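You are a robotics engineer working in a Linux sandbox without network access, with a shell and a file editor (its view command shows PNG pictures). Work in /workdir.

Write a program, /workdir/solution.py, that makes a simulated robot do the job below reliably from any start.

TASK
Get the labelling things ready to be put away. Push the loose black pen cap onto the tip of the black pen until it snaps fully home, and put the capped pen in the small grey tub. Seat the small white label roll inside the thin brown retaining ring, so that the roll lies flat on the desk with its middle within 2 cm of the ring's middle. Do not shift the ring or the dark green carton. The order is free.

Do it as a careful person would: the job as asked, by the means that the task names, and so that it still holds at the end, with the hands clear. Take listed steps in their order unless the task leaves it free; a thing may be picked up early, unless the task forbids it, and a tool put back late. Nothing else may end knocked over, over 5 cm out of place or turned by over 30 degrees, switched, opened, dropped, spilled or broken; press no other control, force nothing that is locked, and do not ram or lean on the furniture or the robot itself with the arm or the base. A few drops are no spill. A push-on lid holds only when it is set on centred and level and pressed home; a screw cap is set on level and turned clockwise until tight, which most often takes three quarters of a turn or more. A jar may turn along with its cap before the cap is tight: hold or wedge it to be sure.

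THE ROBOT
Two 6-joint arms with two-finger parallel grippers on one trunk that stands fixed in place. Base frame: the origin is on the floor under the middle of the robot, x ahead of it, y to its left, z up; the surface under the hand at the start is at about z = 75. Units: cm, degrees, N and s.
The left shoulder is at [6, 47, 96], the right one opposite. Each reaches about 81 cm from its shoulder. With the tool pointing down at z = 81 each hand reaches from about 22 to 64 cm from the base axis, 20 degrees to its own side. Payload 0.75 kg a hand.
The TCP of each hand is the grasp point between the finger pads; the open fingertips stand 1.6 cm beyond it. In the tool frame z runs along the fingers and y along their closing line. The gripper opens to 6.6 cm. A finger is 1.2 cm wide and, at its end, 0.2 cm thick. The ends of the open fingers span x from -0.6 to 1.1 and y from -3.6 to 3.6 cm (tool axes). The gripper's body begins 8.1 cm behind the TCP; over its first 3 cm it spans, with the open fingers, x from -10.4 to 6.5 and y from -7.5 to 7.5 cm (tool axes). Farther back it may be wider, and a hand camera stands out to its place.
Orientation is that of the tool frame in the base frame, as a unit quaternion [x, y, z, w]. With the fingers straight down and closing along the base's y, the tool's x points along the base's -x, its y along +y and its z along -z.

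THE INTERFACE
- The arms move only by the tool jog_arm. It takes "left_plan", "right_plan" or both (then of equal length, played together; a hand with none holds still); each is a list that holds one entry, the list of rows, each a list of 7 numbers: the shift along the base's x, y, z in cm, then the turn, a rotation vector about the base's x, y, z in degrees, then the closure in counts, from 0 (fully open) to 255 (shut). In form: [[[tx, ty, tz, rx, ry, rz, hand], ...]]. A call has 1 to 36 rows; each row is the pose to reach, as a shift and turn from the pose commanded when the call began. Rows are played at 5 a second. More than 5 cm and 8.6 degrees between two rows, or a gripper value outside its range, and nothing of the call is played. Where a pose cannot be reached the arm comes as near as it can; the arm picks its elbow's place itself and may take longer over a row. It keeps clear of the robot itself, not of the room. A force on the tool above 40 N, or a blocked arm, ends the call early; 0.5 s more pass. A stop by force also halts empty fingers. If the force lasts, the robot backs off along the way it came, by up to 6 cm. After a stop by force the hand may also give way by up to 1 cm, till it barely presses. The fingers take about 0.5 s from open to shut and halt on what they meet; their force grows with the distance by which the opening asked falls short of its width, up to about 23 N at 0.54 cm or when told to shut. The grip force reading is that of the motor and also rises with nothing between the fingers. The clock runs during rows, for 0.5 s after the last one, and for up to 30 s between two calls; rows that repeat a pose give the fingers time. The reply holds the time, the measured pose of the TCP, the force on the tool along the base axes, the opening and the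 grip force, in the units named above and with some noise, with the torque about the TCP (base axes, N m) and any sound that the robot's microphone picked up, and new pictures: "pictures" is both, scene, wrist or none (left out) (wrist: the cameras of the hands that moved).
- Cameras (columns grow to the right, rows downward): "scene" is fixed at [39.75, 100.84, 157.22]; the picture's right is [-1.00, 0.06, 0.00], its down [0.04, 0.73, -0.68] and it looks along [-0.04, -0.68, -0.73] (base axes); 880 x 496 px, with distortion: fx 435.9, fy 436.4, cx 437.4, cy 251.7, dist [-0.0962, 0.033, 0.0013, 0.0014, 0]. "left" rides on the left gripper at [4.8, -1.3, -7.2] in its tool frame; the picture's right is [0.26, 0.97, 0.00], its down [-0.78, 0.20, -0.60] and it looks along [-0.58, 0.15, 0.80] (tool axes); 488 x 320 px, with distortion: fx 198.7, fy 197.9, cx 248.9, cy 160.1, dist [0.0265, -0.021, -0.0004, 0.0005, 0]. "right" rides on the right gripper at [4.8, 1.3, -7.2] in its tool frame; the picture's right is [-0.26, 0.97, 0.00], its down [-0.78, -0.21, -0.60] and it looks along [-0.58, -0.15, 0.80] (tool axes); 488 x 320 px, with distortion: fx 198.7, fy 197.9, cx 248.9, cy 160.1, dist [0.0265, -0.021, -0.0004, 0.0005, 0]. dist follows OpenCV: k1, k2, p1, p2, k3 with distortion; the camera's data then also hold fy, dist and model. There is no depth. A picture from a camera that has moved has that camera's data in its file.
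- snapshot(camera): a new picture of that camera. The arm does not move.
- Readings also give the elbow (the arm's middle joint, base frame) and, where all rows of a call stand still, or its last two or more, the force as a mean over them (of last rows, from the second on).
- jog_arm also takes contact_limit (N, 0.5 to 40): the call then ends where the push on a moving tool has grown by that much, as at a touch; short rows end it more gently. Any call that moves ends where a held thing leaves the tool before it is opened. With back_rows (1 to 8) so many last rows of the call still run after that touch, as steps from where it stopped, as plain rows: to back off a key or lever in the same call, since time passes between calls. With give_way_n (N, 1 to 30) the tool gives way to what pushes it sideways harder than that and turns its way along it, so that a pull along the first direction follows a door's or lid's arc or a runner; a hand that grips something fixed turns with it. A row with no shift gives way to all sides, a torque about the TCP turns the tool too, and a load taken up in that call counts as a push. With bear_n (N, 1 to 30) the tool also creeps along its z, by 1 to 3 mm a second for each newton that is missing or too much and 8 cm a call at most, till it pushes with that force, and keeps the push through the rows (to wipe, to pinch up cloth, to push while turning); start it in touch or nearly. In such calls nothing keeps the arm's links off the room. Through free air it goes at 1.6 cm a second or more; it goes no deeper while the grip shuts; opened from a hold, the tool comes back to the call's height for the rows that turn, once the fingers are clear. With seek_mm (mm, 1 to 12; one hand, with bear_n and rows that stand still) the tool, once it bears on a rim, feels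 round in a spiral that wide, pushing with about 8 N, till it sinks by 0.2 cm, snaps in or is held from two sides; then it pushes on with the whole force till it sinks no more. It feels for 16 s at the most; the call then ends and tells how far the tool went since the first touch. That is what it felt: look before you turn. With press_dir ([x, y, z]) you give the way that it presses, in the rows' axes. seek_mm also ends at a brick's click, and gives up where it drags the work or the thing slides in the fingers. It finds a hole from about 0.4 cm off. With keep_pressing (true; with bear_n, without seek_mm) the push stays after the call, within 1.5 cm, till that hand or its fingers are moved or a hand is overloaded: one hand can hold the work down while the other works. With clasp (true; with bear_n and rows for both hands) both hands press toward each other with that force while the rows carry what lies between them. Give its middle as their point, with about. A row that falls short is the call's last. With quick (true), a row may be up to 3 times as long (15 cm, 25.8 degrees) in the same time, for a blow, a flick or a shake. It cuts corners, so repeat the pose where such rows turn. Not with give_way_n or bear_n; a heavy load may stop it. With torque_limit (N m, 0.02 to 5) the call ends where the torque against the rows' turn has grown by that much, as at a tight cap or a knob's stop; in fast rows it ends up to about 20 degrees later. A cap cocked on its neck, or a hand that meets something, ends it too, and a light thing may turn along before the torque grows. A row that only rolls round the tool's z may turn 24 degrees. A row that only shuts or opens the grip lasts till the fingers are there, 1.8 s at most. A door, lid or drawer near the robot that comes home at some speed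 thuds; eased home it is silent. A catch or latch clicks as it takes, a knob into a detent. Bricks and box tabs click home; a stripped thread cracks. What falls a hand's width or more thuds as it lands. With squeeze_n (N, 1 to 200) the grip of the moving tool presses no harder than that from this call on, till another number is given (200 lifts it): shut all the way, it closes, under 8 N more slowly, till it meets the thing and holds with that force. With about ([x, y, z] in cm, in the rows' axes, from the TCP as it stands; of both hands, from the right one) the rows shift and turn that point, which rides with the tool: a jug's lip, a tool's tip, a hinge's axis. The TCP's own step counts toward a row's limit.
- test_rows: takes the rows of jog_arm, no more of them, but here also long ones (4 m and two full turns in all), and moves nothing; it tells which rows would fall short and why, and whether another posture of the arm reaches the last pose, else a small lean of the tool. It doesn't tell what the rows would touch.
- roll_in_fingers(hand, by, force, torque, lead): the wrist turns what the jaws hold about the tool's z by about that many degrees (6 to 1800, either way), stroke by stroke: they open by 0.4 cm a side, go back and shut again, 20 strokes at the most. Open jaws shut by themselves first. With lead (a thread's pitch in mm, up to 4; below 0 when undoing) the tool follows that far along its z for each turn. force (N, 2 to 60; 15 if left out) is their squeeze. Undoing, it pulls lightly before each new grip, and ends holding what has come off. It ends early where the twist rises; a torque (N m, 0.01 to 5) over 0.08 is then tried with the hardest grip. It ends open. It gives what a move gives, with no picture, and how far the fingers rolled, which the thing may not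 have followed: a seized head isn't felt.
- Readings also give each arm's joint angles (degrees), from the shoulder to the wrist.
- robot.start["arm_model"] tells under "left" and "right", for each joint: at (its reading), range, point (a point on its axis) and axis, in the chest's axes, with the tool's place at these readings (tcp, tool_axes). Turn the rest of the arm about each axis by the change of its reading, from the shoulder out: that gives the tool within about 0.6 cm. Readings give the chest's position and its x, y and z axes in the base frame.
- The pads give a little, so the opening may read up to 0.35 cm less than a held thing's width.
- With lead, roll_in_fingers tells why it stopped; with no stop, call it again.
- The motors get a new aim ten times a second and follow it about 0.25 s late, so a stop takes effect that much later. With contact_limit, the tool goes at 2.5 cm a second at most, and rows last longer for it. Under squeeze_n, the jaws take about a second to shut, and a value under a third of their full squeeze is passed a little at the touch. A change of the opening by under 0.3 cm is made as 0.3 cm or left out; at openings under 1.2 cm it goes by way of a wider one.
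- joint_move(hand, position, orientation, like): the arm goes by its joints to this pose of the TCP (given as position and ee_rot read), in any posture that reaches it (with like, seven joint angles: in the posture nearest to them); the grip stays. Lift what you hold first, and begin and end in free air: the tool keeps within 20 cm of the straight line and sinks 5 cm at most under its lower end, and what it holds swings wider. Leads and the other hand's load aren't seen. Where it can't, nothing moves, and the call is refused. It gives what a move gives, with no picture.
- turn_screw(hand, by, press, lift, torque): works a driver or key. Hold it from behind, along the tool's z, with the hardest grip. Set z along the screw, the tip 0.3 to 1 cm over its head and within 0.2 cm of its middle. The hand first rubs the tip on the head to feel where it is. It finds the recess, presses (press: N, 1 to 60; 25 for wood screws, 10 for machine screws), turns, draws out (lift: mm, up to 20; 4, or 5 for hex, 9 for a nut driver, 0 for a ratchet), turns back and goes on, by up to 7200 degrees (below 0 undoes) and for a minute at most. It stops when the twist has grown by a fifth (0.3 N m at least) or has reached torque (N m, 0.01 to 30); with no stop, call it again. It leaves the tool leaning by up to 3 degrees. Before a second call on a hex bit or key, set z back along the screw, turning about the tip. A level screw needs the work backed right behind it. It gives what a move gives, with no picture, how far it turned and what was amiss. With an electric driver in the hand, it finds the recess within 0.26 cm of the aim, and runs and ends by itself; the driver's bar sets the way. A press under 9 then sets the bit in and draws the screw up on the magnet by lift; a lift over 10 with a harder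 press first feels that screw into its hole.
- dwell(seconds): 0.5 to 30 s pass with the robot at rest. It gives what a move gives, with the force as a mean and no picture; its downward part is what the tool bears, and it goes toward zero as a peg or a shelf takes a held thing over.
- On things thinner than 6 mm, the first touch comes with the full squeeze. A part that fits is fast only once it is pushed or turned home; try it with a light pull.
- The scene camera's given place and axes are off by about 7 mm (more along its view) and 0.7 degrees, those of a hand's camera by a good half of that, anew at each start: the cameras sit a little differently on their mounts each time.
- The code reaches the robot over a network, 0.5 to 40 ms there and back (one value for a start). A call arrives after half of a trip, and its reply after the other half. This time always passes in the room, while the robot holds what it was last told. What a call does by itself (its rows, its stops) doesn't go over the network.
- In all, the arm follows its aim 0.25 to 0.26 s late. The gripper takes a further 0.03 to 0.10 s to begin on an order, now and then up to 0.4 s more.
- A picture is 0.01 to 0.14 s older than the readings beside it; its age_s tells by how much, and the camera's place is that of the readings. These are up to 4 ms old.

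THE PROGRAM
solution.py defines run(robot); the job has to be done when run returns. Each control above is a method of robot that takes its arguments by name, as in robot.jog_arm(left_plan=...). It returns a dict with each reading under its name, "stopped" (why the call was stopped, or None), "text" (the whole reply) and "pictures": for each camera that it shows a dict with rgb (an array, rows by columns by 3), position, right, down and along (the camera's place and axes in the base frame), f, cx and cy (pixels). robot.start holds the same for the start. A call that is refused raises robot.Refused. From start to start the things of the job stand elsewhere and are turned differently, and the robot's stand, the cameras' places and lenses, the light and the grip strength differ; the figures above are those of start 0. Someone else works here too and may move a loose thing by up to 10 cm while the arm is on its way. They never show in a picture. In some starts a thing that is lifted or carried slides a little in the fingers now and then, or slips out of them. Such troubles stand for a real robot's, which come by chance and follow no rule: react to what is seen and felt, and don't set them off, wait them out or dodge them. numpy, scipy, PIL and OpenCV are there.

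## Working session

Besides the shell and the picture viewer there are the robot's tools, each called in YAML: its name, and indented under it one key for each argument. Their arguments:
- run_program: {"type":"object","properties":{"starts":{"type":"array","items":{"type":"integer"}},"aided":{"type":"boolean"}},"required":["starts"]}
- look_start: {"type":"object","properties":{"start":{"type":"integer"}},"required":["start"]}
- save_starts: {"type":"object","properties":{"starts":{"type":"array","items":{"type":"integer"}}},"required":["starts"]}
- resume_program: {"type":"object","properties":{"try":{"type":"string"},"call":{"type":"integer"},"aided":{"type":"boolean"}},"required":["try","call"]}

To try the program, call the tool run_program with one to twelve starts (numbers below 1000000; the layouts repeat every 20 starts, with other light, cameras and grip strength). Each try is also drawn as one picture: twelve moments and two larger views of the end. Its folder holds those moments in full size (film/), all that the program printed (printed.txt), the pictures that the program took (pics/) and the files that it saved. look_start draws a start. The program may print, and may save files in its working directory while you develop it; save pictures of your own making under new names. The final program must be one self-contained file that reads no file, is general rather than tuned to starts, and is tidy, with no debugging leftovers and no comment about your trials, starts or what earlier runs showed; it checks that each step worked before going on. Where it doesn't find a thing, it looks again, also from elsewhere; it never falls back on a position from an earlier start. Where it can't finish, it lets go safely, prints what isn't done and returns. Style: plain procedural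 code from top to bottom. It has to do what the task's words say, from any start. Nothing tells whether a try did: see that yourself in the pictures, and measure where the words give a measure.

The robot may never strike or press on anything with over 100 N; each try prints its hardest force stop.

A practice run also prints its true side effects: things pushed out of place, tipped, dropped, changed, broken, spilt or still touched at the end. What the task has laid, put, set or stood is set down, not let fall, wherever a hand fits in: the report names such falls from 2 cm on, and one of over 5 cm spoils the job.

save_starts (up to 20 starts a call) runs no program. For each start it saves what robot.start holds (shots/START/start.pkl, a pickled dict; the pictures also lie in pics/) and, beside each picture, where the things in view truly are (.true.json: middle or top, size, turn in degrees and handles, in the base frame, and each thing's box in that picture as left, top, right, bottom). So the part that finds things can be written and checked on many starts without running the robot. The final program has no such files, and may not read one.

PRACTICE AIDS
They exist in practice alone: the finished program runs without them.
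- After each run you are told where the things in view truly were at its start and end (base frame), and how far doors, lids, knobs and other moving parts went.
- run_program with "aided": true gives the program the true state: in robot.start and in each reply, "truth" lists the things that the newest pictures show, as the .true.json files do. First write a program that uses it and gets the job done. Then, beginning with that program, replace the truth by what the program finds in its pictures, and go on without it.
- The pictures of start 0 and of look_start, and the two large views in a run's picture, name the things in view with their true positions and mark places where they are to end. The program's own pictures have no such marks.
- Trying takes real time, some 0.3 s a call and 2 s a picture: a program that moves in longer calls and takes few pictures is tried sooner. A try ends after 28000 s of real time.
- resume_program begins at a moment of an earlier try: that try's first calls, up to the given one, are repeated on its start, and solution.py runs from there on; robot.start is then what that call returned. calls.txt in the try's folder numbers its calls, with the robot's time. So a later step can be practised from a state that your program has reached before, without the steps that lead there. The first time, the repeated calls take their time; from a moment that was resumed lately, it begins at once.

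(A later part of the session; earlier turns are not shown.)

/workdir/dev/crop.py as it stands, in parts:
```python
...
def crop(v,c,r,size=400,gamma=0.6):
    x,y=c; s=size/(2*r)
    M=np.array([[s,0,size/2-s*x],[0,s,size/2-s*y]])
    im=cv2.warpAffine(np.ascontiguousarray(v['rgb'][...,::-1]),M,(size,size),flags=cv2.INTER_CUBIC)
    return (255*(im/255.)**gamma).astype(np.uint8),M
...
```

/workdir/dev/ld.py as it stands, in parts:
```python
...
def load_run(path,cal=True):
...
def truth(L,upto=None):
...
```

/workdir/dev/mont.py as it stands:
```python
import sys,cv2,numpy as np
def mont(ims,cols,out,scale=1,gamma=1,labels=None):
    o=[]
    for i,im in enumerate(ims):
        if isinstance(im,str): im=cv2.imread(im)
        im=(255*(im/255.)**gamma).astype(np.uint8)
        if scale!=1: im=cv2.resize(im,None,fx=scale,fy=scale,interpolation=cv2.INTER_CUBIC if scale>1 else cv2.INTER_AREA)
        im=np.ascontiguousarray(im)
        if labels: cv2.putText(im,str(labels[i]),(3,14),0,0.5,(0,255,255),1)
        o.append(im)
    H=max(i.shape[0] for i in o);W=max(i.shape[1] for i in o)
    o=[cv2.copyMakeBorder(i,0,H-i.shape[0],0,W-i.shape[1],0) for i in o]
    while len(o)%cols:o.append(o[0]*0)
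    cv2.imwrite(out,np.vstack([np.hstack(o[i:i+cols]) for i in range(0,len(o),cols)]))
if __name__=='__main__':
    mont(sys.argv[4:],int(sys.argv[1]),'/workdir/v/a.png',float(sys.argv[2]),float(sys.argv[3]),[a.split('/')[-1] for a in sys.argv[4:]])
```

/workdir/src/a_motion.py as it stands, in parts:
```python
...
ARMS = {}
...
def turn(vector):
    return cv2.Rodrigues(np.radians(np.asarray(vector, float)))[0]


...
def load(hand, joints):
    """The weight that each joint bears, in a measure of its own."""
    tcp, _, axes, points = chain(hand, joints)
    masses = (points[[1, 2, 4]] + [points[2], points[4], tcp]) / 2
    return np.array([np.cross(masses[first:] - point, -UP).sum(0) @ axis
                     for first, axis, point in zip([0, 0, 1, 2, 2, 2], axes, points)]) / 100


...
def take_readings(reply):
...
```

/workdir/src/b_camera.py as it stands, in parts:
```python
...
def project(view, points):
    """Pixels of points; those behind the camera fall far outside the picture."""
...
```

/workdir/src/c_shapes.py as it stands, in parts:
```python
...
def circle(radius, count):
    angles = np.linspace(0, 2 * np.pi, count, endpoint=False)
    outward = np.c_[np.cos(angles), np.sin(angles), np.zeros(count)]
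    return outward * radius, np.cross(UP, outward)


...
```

```bash
cd /workdir/dev; cat > an24.py <<'E'
from ld import *
L=pickle.load(open(sys.argv[1]+'/log.pkl','rb')); h=sys.argv[4]
np.set_printoptions(precision=3)
for i in range(int(sys.argv[2]),int(sys.argv[3])):
    n,kw,o,ex=L[i]
    ARMS.update(ex['state'][0]); take_readings(o)
    print(i,o[h+'_joint angles'],o[h+'_position'],o[h+'_ee_rot'],np.round(ARMS[h]['read'],2))
print(o['text'])
E
python3 an24.py ../runs/016_start5 1 41 right | cut -c1-220
```

```text
1 [46.3, 25.3, 0.0, 91.2, 47.5, 19.9, 82.3] [43.7, -0.32, 94.66] [0.549, 0.715, 0.422, -0.094] [46.31 25.34 91.24 47.63 19.86 82.18]
2 [46.3, 25.3, 0.0, 91.3, 48.1, 20.0, 82.0] [43.67, -0.27, 94.7] [0.55, 0.714, 0.423, -0.097] [46.28 25.35 91.24 48.46 19.96 81.65]
3 [46.3, 25.3, 0.0, 91.3, 48.4, 19.9, 81.8] [43.64, -0.28, 94.66] [0.55, 0.714, 0.423, -0.097] [46.3  25.34 91.35 48.63 19.89 81.48]
4 [46.3, 25.3, 0.0, 91.4, 48.4, 19.9, 81.8] [43.63, -0.29, 94.61] [0.551, 0.714, 0.422, -0.097] [46.32 25.37 91.32 48.28 19.92 81.91]
5 [46.3, 25.2, 0.0, 91.5, 47.1, 19.9, 82.8] [43.63, -0.44, 94.59] [0.551, 0.715, 0.42, -0.094] [46.31 25.19 91.48 47.13 19.91 82.81]
6 [46.3, 25.1, 0.0, 91.5, 46.9, 19.9, 82.9] [43.62, -0.46, 94.6] [0.55, 0.716, 0.42, -0.094] [46.27 25.16 91.5  47.25 20.   82.53]
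7 [46.3, 25.1, 0.0, 91.5, 46.9, 20.0, 82.9] [43.61, -0.47, 94.63] [0.55, 0.716, 0.42, -0.094] [46.27 25.11 91.52 47.18 20.02 82.6 ]
8 [46.3, 25.1, 0.0, 91.6, 46.9, 20.0, 82.9] [43.6, -0.47, 94.64] [0.55, 0.716, 0.42, -0.094] [46.28 25.09 91.53 47.16 20.02 82.63]
9 [46.3, 25.1, 0.0, 91.6, 48.0, 20.5, 81.8] [43.4, -0.36, 94.59] [0.548, 0.718, 0.419, -0.098] [46.33 25.15 91.53 48.   20.45 81.76]
10 [46.3, 25.1, 0.0, 91.5, 48.0, 20.5, 81.8] [43.41, -0.36, 94.59] [0.548, 0.718, 0.419, -0.098] [46.32 25.16 91.51 48.   20.46 81.76]
11 [46.3, 25.1, 0.0, 91.5, 48.0, 20.5, 81.8] [43.42, -0.36, 94.59] [0.548, 0.718, 0.419, -0.098] [46.31 25.17 91.49 47.99 20.47 81.76]
12 [46.4, 25.1, 0.0, 91.5, 47.2, 20.1, 82.9] [43.49, -0.38, 94.59] [0.551, 0.715, 0.419, -0.096] [46.4  25.15 91.52 47.22 20.07 82.88]
13 [46.4, 25.1, 0.0, 91.5, 47.2, 20.1, 82.9] [43.48, -0.38, 94.61] [0.551, 0.715, 0.419, -0.096] [46.41 25.12 91.52 47.16 20.08 82.95]
14 [46.4, 25.1, 0.0, 91.6, 47.2, 20.1, 82.9] [43.47, -0.38, 94.63] [0.551, 0.715, 0.419, -0.096] [46.42 25.1  91.53 47.11 20.09 83.02]
15 [46.5, 25.0, 0.0, 91.7, 47.4, 19.9, 82.6] [43.44, -0.35, 94.63] [0.55, 0.715, 0.42, -0.095] [46.5  25.07 91.63 47.31 19.86 82.72]
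16 [46.5, 25.0, 0.0, 91.7, 47.4, 19.9, 82.6] [43.43, -0.37, 94.62] [0.55, 0.715, 0.42, -0.095] [46.49 25.04 91.7  47.4  19.83 82.62]
17 [46.5, 25.0, 0.0, 91.7, 47.9, 19.8, 82.1] [43.41, -0.34, 94.67] [0.549, 0.715, 0.422, -0.096] [46.48 25.   91.81 48.34 19.74 81.64]
18 [46.5, 25.0, 0.0, 91.7, 46.7, 20.0, 83.0] [43.4, -0.42, 94.58] [0.549, 0.717, 0.418, -0.093] [46.53 25.   91.68 46.41 19.96 83.3 ]
19 [46.5, 24.9, 0.0, 91.7, 46.9, 20.0, 82.9] [43.39, -0.41, 94.61] [0.55, 0.716, 0.419, -0.095] [46.48 24.98 91.74 47.1  19.97 82.84]
20 [46.5, 24.9, 0.0, 91.8, 47.1, 20.0, 82.8] [43.37, -0.4, 94.63] [0.55, 0.716, 0.419, -0.095] [46.51 24.95 91.75 47.02 19.97 82.94]
21 [46.5, 24.9, 0.0, 91.8, 47.4, 20.1, 82.7] [43.32, -0.38, 94.63] [0.551, 0.715, 0.419, -0.097] [46.52 24.94 91.81 47.45 20.02 82.77]
22 [46.5, 24.9, 0.0, 92.0, 47.9, 20.1, 82.2] [43.26, -0.39, 94.54] [0.55, 0.716, 0.418, -0.098] [46.49 24.98 91.88 47.8  20.17 82.31]
23 [46.5, 24.9, 0.0, 92.3, 47.7, 20.1, 82.2] [43.18, -0.55, 94.33] [0.55, 0.718, 0.416, -0.097] [46.45 24.91 92.27 47.75 20.15 82.09]
24 [46.5, 24.9, 0.0, 92.4, 47.9, 20.1, 82.0] [43.15, -0.57, 94.3] [0.55, 0.718, 0.416, -0.097] [46.46 24.88 92.39 47.92 20.08 81.92]
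25 [46.5, 24.8, 0.0, 92.6, 48.2, 20.1, 81.6] [43.08, -0.56, 94.22] [0.55, 0.718, 0.415, -0.097] [46.53 24.89 92.48 47.83 20.04 82.04]
26 [46.5, 24.8, 0.0, 92.8, 47.2, 20.0, 82.7] [43.05, -0.76, 94.0] [0.553, 0.718, 0.412, -0.096] [46.48 24.83 92.82 47.19 19.98 82.78]
27 [46.5, 24.8, 0.0, 92.9, 47.5, 19.9, 82.5] [43.04, -0.74, 94.04] [0.553, 0.717, 0.413, -0.096] [46.52 24.78 92.89 47.46 19.81 82.58]
28 [46.5, 24.7, 0.0, 92.9, 47.5, 19.9, 82.5] [43.05, -0.76, 94.06] [0.552, 0.718, 0.413, -0.097] [46.42 24.78 92.86 47.81 20.04 82.11]
29 [46.5, 24.7, 0.0, 92.8, 47.2, 19.9, 82.6] [43.07, -0.77, 94.09] [0.552, 0.718, 0.413, -0.095] [46.48 24.73 92.85 47.18 19.89 82.65]
30 [46.5, 24.7, 0.0, 92.7, 47.0, 20.0, 82.8] [43.1, -0.72, 94.2] [0.552, 0.718, 0.413, -0.095] [46.5  24.73 92.61 46.69 20.04 83.19]
31 [46.5, 24.7, 0.0, 92.5, 46.6, 20.1, 83.2] [43.14, -0.71, 94.28] [0.551, 0.719, 0.413, -0.095] [46.44 24.73 92.43 46.49 20.26 83.24]
32 [46.5, 24.6, 0.0, 92.4, 46.5, 20.3, 83.2] [43.12, -0.66, 94.37] [0.551, 0.719, 0.414, -0.095] [46.5  24.68 92.39 46.43 20.22 83.35]
33 [46.5, 24.6, 0.0, 92.3, 47.6, 20.0, 82.3] [43.22, -0.52, 94.63] [0.549, 0.717, 0.418, -0.095] [46.52 24.66 92.17 47.16 20.01 82.65]
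34 [46.5, 24.6, 0.0, 92.2, 46.9, 20.0, 82.9] [43.24, -0.56, 94.63] [0.549, 0.717, 0.418, -0.094] [46.51 24.62 92.23 46.98 19.94 82.76]
35 [46.5, 24.6, 0.0, 91.8, 46.4, 20.1, 83.4] [43.36, -0.46, 94.89] [0.549, 0.717, 0.419, -0.094] [46.48 24.64 91.69 46.2  20.23 83.59]
36 [46.5, 24.5, 0.0, 91.8, 47.1, 20.1, 82.8] [43.34, -0.39, 95.02] [0.549, 0.716, 0.421, -0.096] [46.49 24.59 91.68 46.95 20.23 83.05]
37 [46.5, 24.5, 0.0, 91.7, 46.8, 20.1, 82.9] [43.35, -0.4, 95.04] [0.547, 0.717, 0.421, -0.094] [46.51 24.55 91.67 46.64 20.17 83.03]
38 [46.5, 24.5, 0.0, 91.7, 46.1, 20.1, 83.7] [43.37, -0.44, 95.04] [0.549, 0.716, 0.421, -0.094] [46.5  24.51 91.73 46.46 20.09 83.43]
39 [46.5, 24.5, 0.0, 91.6, 46.1, 20.2, 83.7] [43.39, -0.39, 95.1] [0.549, 0.716, 0.421, -0.094] [46.53 24.54 91.55 46.13 20.17 83.79]
40 [46.5, 24.4, 0.0, 91.6, 46.2, 20.2, 83.6] [43.4, -0.38, 95.19] [0.548, 0.716, 0.422, -0.093] [46.55 24.46 91.55 46.08 20.08 83.73]
time: 164.3
left_position: [45.02, 9.4, 93.99]
left_ee_rot: [0.711, -0.462, -0.035, 0.529]
left_wrist_force: [1.4, -1.3, 1.9]
left_mean force: [1.69, -0.89, 1.29]
left_wrist_torque: [-0.05, 0.06, 0.02]
left_finger_gap: 0.87
left_grip_force: 21.6
left_joint angles: [25.0, 48.0, 0.0, 59.3, 61.7, 92.6, 130.1]
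left_elbow: [29.8, 35.89, 111.72]
right_position: [43.4, -0.38, 95.19]
right_ee_rot: [0.548, 0.716, 0.422, -0.093]
right_wrist_force: [-1.3, -1.5, -5.0]
right_mean force: [-1.43, -2.17, -5.37]
right_wrist_torque: [0.06, 0.0, -0.08]
right_finger_gap: 0.95
right_grip_force: 22.3
right_joint angles: [46.5, 24.4, 0.0, 91.6, 46.2, 20.2, 83.6]
right_elbow: [18.31, -34.1, 120.79]
right joints allow a turn about the tool's z of: [90.0, -260.0]
chest position: [0.01, -0.02, 96.01]
chest axes: [[1.0, 0.0, 0.0], [0.0, 1.0, 0.0], [0.0, 0.0, 1.0]]
```

```bash
cd /workdir/dev; python3 an24.py ../runs/016_start5 41 81 left | cut -c1-220 | head -40
```

```text
41 [25.0, 48.0, 0.0, 59.3, 61.7, 92.6, 130.1] [45.02, 9.4, 93.98] [0.711, -0.462, -0.035, 0.529] [ 24.99  47.97  59.39  61.78  92.55 129.99]
42 [25.0, 47.7, 0.0, 59.3, 61.5, 92.6, 130.2] [45.01, 9.42, 94.15] [0.712, -0.463, -0.034, 0.527] [ 25.01  47.66  59.47  61.56  92.48 130.11]
43 [25.0, 47.7, 0.0, 59.3, 61.5, 92.6, 130.2] [45.01, 9.42, 94.21] [0.711, -0.464, -0.034, 0.527] [ 25.02  47.69  59.3   61.55  92.62 130.1 ]
44 [25.0, 47.6, 0.0, 59.3, 61.5, 92.6, 130.2] [45.01, 9.41, 94.24] [0.712, -0.464, -0.034, 0.526] [ 25.05  47.62  59.3   61.43  92.56 130.23]
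45 [25.0, 47.6, 0.0, 59.3, 61.5, 92.6, 130.2] [45.01, 9.42, 94.24] [0.712, -0.464, -0.034, 0.526] [ 25.04  47.6   59.32  61.43  92.56 130.22]
46 [25.0, 47.6, 0.0, 59.3, 61.5, 92.6, 130.2] [45.01, 9.41, 94.24] [0.712, -0.464, -0.034, 0.526] [ 25.05  47.62  59.3   61.43  92.56 130.23]
47 [25.1, 47.6, 0.0, 59.3, 61.5, 92.6, 130.2] [45.01, 9.41, 94.23] [0.712, -0.464, -0.034, 0.526] [ 25.05  47.62  59.3   61.43  92.55 130.22]
48 [25.1, 47.6, 0.0, 59.3, 61.5, 92.5, 130.2] [45.01, 9.4, 94.23] [0.712, -0.464, -0.034, 0.526] [ 25.06  47.63  59.29  61.44  92.55 130.24]
49 [25.1, 47.6, 0.0, 59.2, 61.5, 92.6, 130.6] [45.0, 9.39, 94.31] [0.712, -0.463, -0.035, 0.527] [ 25.05  47.64  59.2   61.55  92.67 130.45]
50 [25.1, 47.6, 0.0, 59.2, 61.5, 92.6, 130.6] [45.01, 9.38, 94.35] [0.713, -0.463, -0.034, 0.526] [ 25.07  47.49  59.3   61.46  92.51 130.48]
51 [25.1, 47.5, 0.0, 59.1, 61.5, 92.6, 130.6] [45.03, 9.4, 94.41] [0.713, -0.463, -0.034, 0.526] [ 25.05  47.47  59.22  61.45  92.58 130.56]
52 [25.1, 47.5, 0.0, 59.2, 61.6, 92.6, 130.4] [45.02, 9.39, 94.41] [0.711, -0.464, -0.033, 0.527] [ 25.03  47.52  59.23  61.59  92.63 130.26]
53 [25.1, 47.5, 0.0, 59.2, 61.6, 92.6, 130.4] [45.01, 9.4, 94.39] [0.711, -0.464, -0.034, 0.527] [ 25.04  47.58  59.15  61.57  92.73 130.33]
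54 [25.1, 47.6, 0.0, 59.2, 61.6, 92.7, 130.4] [45.0, 9.4, 94.38] [0.711, -0.464, -0.034, 0.527] [ 25.04  47.57  59.2   61.57  92.71 130.31]
55 [25.1, 47.6, 0.0, 59.2, 61.6, 92.7, 130.3] [45.0, 9.4, 94.36] [0.711, -0.464, -0.034, 0.527] [ 25.04  47.58  59.21  61.57  92.7  130.28]
56 [25.1, 47.6, 0.0, 59.3, 61.6, 92.6, 130.2] [44.95, 9.4, 94.29] [0.711, -0.465, -0.034, 0.527] [ 25.07  47.56  59.38  61.52  92.64 130.09]
57 [25.1, 47.6, 0.0, 59.4, 61.6, 92.7, 130.3] [44.93, 9.41, 94.28] [0.711, -0.463, -0.035, 0.527] [ 25.06  47.53  59.5   61.58  92.63 130.23]
58 [25.1, 47.6, 0.0, 59.4, 61.6, 92.7, 130.4] [44.93, 9.41, 94.28] [0.712, -0.463, -0.036, 0.527] [ 25.07  47.57  59.4   61.53  92.69 130.4 ]
59 [25.1, 47.6, 0.0, 59.3, 61.6, 92.7, 130.4] [44.93, 9.41, 94.27] [0.712, -0.463, -0.036, 0.527] [ 25.07  47.57  59.4   61.52  92.69 130.39]
60 [25.1, 47.6, 0.0, 59.4, 61.6, 92.7, 130.4] [44.89, 9.44, 94.22] [0.712, -0.462, -0.037, 0.528] [ 25.04  47.57  59.6   61.62  92.7  130.35]
61 [25.1, 47.6, 0.0, 59.6, 61.6, 92.7, 130.4] [44.86, 9.44, 94.15] [0.712, -0.462, -0.037, 0.527] [ 25.07  47.53  59.75  61.53  92.6  130.26]
62 [25.1, 47.6, 0.0, 59.9, 61.6, 92.7, 130.4] [44.76, 9.49, 93.99] [0.712, -0.461, -0.04, 0.528] [ 25.06  47.62  60.    61.57  92.72 130.23]
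63 [25.1, 47.6, 0.0, 60.0, 61.6, 92.7, 130.4] [44.75, 9.5, 93.97] [0.713, -0.46, -0.041, 0.528] [ 25.06  47.61  60.05  61.56  92.71 130.38]
64 [25.1, 47.7, 0.0, 60.3, 61.6, 92.7, 130.2] [44.65, 9.55, 93.82] [0.712, -0.46, -0.043, 0.529] [ 25.05  47.69  60.3   61.61  92.82 130.15]
65 [25.1, 47.7, 0.0, 60.3, 61.6, 92.7, 130.2] [44.64, 9.55, 93.8] [0.712, -0.46, -0.043, 0.529] [ 25.05  47.68  60.35  61.61  92.8  130.12]
66 [25.1, 47.7, 0.0, 60.4, 61.6, 92.7, 130.3] [44.61, 9.54, 93.74] [0.713, -0.459, -0.043, 0.528] [ 25.09  47.58  60.61  61.54  92.59 130.14]
67 [25.1, 47.7, 0.0, 60.4, 61.6, 92.7, 130.3] [44.6, 9.55, 93.72] [0.713, -0.459, -0.044, 0.528] [ 25.09  47.64  60.53  61.51  92.69 130.21]
68 [25.1, 47.7, 0.0, 60.4, 61.6, 92.7, 130.3] [44.6, 9.55, 93.71] [0.713, -0.459, -0.044, 0.528] [ 25.09  47.65  60.53  61.51  92.68 130.2 ]
69 [25.1, 47.7, 0.0, 60.4, 61.5, 92.7, 130.3] [44.6, 9.54, 93.71] [0.713, -0.459, -0.044, 0.528] [ 25.1   47.66  60.51  61.51  92.68 130.21]
70 [25.1, 47.7, 0.0, 60.4, 61.5, 92.7, 130.4] [44.6, 9.54, 93.72] [0.713, -0.459, -0.044, 0.528] [ 25.1   47.65  60.51  61.51  92.68 130.22]
71 [25.1, 47.7, 0.0, 60.4, 61.5, 92.7, 130.3] [44.61, 9.53, 93.72] [0.713, -0.459, -0.043, 0.528] [ 25.1   47.6   60.6   61.54  92.57 130.13]
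72 [25.1, 47.7, 0.0, 60.2, 61.5, 92.7, 130.3] [44.65, 9.51, 93.79] [0.713, -0.459, -0.042, 0.528] [ 25.09  47.57  60.51  61.57  92.54 130.17]
73 [25.1, 47.7, 0.0, 60.1, 61.6, 92.7, 130.3] [44.7, 9.49, 93.84] [0.713, -0.46, -0.042, 0.528] [ 25.1   47.69  60.16  61.53  92.68 130.29]
74 [25.1, 47.7, 0.0, 59.9, 61.6, 92.7, 130.3] [44.75, 9.47, 93.93] [0.712, -0.461, -0.04, 0.528] [ 25.09  47.66  60.03  61.58  92.66 130.17]
75 [25.1, 47.7, 0.0, 59.8, 61.6, 92.7, 130.4] [44.77, 9.46, 93.95] [0.712, -0.461, -0.04, 0.528] [ 25.09  47.7   59.92  61.58  92.7  130.23]
76 [25.1, 47.8, 0.0, 59.6, 61.6, 92.7, 130.4] [44.8, 9.4, 94.03] [0.712, -0.461, -0.039, 0.528] [ 25.12  47.69  59.79  61.63  92.64 130.32]
77 [25.1, 47.8, 0.0, 59.6, 61.6, 92.7, 130.4] [44.82, 9.39, 94.05] [0.712, -0.462, -0.039, 0.528] [ 25.13  47.76  59.59  61.59  92.73 130.35]
78 [25.1, 47.8, 0.0, 59.5, 61.6, 92.7, 130.4] [44.83, 9.38, 94.07] [0.712, -0.462, -0.039, 0.528] [ 25.14  47.77  59.52  61.59  92.75 130.41]
79 [25.1, 47.8, 0.0, 59.4, 61.6, 92.7, 130.4] [44.86, 9.38, 94.09] [0.711, -0.462, -0.038, 0.528] [ 25.11  47.79  59.48  61.65  92.74 130.3 ]
80 [25.2, 47.8, 0.0, 59.4, 61.5, 92.7, 130.4] [44.87, 9.38, 94.09] [0.712, -0.462, -0.038, 0.527] [ 25.13  47.74  59.48  61.53  92.67 130.41]
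```

```bash
cd /workdir; cat dev/crop.py; python3 - <<'E'
import json,glob
d=json.load(open(sorted(glob.glob('shots/5/pics/*scene*.true.json'))[0]))
for x in (d if isinstance(d,list) else d.get('things',d)):
    if any(k in str(x) for k in ('tub','pen','roll','band')): print(x)
E
cd dev; python3 - <<'E'
from crop import *
L,V=load_run('../runs/012_start5'); T=truth(L,20); ims=[]
for v in V:
    c=project(v,T['tub'][0]-[0,0,3]); d=np.linalg.norm(v['eye']-T['tub'][0])
    if 60<c[0]<430 and 50<c[1]<270 and d<40:
        im,M=crop(v,c,int(2000/d),400,0.7); ims.append(im)
print(len(ims)); mont(ims[:8],4,'/workdir/v/a.png')
E
```

```text
from ld import *
def crop(v,c,r,size=400,gamma=0.6):
    x,y=c; s=size/(2*r)
    M=np.array([[s,0,size/2-s*x],[0,s,size/2-s*y]])
    im=cv2.warpAffine(np.ascontiguousarray(v['rgb'][...,::-1]),M,(size,size),flags=cv2.INTER_CUBIC)
    return (255*(im/255.)**gamma).astype(np.uint8),M
def draw(v,edges,place,axes,size=400,r=None,gamma=0.6):
    px,_,_=contour(v,edges,place,axes)
    if len(px)==0: return np.zeros((size,size,3),np.uint8)
    c=(px.max(0)+px.min(0))/2; r=r or max(25,(px.max(0)-px.min(0)).max()*0.6)
    im,M=crop(v,c,r,size,gamma)
    for q in px@M[:,:2].T+M[:,2]: cv2.circle(im,tuple(np.round(q*16).astype(int)),18,(0,0,255),-1,16,4)
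    return im
def unwrap(v,place,axes,x0,x1,hw=1.2,s=100,gamma=0.6):
    a=axes[:,0]; u=unit(np.cross(a,v['eye']-place))
    X,Y=np.meshgrid(np.arange(x0,x1,1/s),np.arange(-hw,hw,1/s))
    p=project(v,place+X[...,None]*a+Y[...,None]*u).astype(np.float32)
    im=cv2.remap(np.ascontiguousarray(v['rgb'][...,::-1]),p[...,0],p[...,1],cv2.INTER_CUBIC)
    im=(255*(im/255.)**gamma).astype(np.uint8)
    for x in np.arange(np.ceil(x0*2)/2,x1,0.5):
        for y in (-1,-0.5,0,0.5,1): cv2.circle(im,(int(round((x-x0)*s)),int(round((y+hw)*s))),2 if x%1==0 else 1,(0,255,255) if x else (0,0,255),-1)
    return im
{'name': 'gel pen', 'centre': [52.0, 4.2, 85.8], 'size': [1.0, 1.0, 12.8], 'yaw': -90.0, 'tilt': 90, 'foot_top_z': [85.1, 86.5], 'box': [324, 298, 365, 355]}
{'name': 'desk waste tub', 'centre': [40.2, 20.3, 78.0], 'size': [10.0, 13.0, 6.0], 'yaw': 127.0, 'tilt': 0, 'foot_top_z': [75.0, 81.0], 'box': [423, 294, 486, 372]}
{'name': 'small label roll', 'centre': [48.3, -15.9, 76.8], 'size': [8.0, 8.0, 3.6], 'yaw': -111.0, 'tilt': 0, 'foot_top_z': [75.0, 78.6], 'box': [253, 276, 296, 318]}
{'name': 'pen cap', 'centre': [47.7, -3.5, 85.7], 'size': [1.0, 1.3, 4.2], 'yaw': 0.0, 'tilt': 90, 'foot_top_z': [85.0, 86.5], 'box': [311, 287, 333, 298]}
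{'name': 'brown rubber band', 'centre': [36.4, -14.5, 75.1], 'size': [9.6, 9.6, 2.0], 'yaw': -89.0, 'tilt': 11, 'foot_top_z': [72.9, 77.3], 'box': [293, 245, 337, 281]}
{'name': 'tester switch', 'centre': [64.4, -24.6, 78.9], 'handles': [[64.3, -24.6, 79.3]], 'moves': 'turns', 'axis': [0.0, 1.0, 0.0], 'pivot': [64.4, -24.6, 78.8], 'now': -12.0, 'shut_open': [-12.0, 12.0], 'box': [181, 329, 194, 340]}
{'name': 'protective film', 'centre': [66.9, 22.4, 75.6], 'corners': [[75.8, 20.8, 75.6], [74.1, 26.5, 75.6], [58.4, 25.4, 75.6], [58.9, 18.5, 75.6]], 'top_z': 75.6, 'own_corners': [[58.4, 25.4, 75.6], [58.9, 18.5, 75.6], [74.6, 19.6, 75.6], [74.1, 26.5, 75.6]], 'lies_open': 1.0, 'box': [360, 418, 433, 512]}
{'name': 'test key', 'centre': [69.8, -24.6, 78.8], 'handles': [[69.8, -24.6, 78.9]], 'moves': 'slides', 'axis': [0.0, 0.0, -1.0], 'now': -0.0, 'shut_open': [0.0, 0.2], 'box': [163, 352, 175, 363]}
{'name': 'contact bar', 'centre': [74.2, -6.9, 85.2], 'handles': [[74.2, -4.1, 87.7]], 'moves': 'turns', 'axis': [-1.0, 0.0, 0.0], 'pivot': [74.2, -9.0, 79.7], 'now': 110.0, 'shut_open': [0.0, 110.0], 'box': [211, 392, 231, 415]}
10
```

View /workdir/v/a.png

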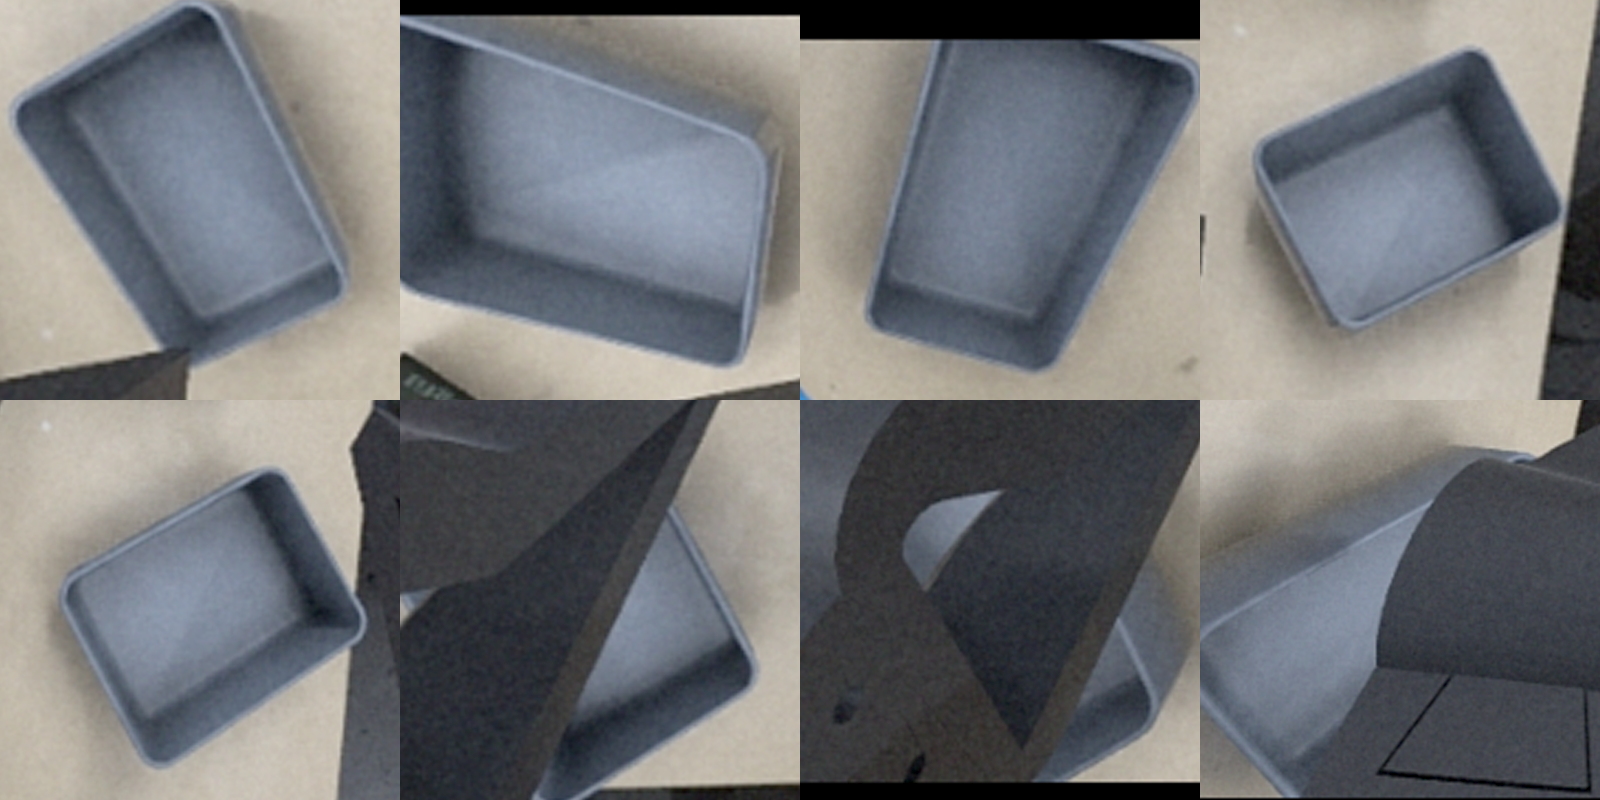

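```bash
cd /workdir/dev; python3 - <<'E'
from crop import *
L,V=load_run('../runs/012_start5'); T=truth(L,20); ims=[];ims2=[]
c0,yaw,_=T['tub']; R=turn([0,0,yaw+90])
for v in V[:16]:
    c=project(v,T['tub'][0]-[0,0,3]); d=np.linalg.norm(v['eye']-T['tub'][0])
    if 60<c[0]<430 and 50<c[1]<270 and d<40:
        for z,o in ((-5.8,ims),(0,ims2)):
            s=25; X,Y=np.meshgrid(np.arange(-8,8,1/s),np.arange(-8,8,1/s))
            p=project(v,c0+np.dstack([X,-Y,X*0+z])@R.T).astype(np.float32)
            im=cv2.remap(np.ascontiguousarray(v['rgb'][...,::-1]),p[...,0],p[...,1],cv2.INTER_CUBIC); im=(255*(im/255.)**0.7).astype(np.uint8)
            for x in range(-7,8):
                for y in range(-7,8): cv2.circle(im,(200+x*s,200+y*s),2 if (x%5==0 and y%5==0) else 1,(0,255,255),-1)
            o.append(im)
mont([ims[i] for i in (0,1,3,4)]+[ims2[i] for i in (0,1,3,4)],4,'/workdir/v/a.png')
E
```

```text
(no output)
```

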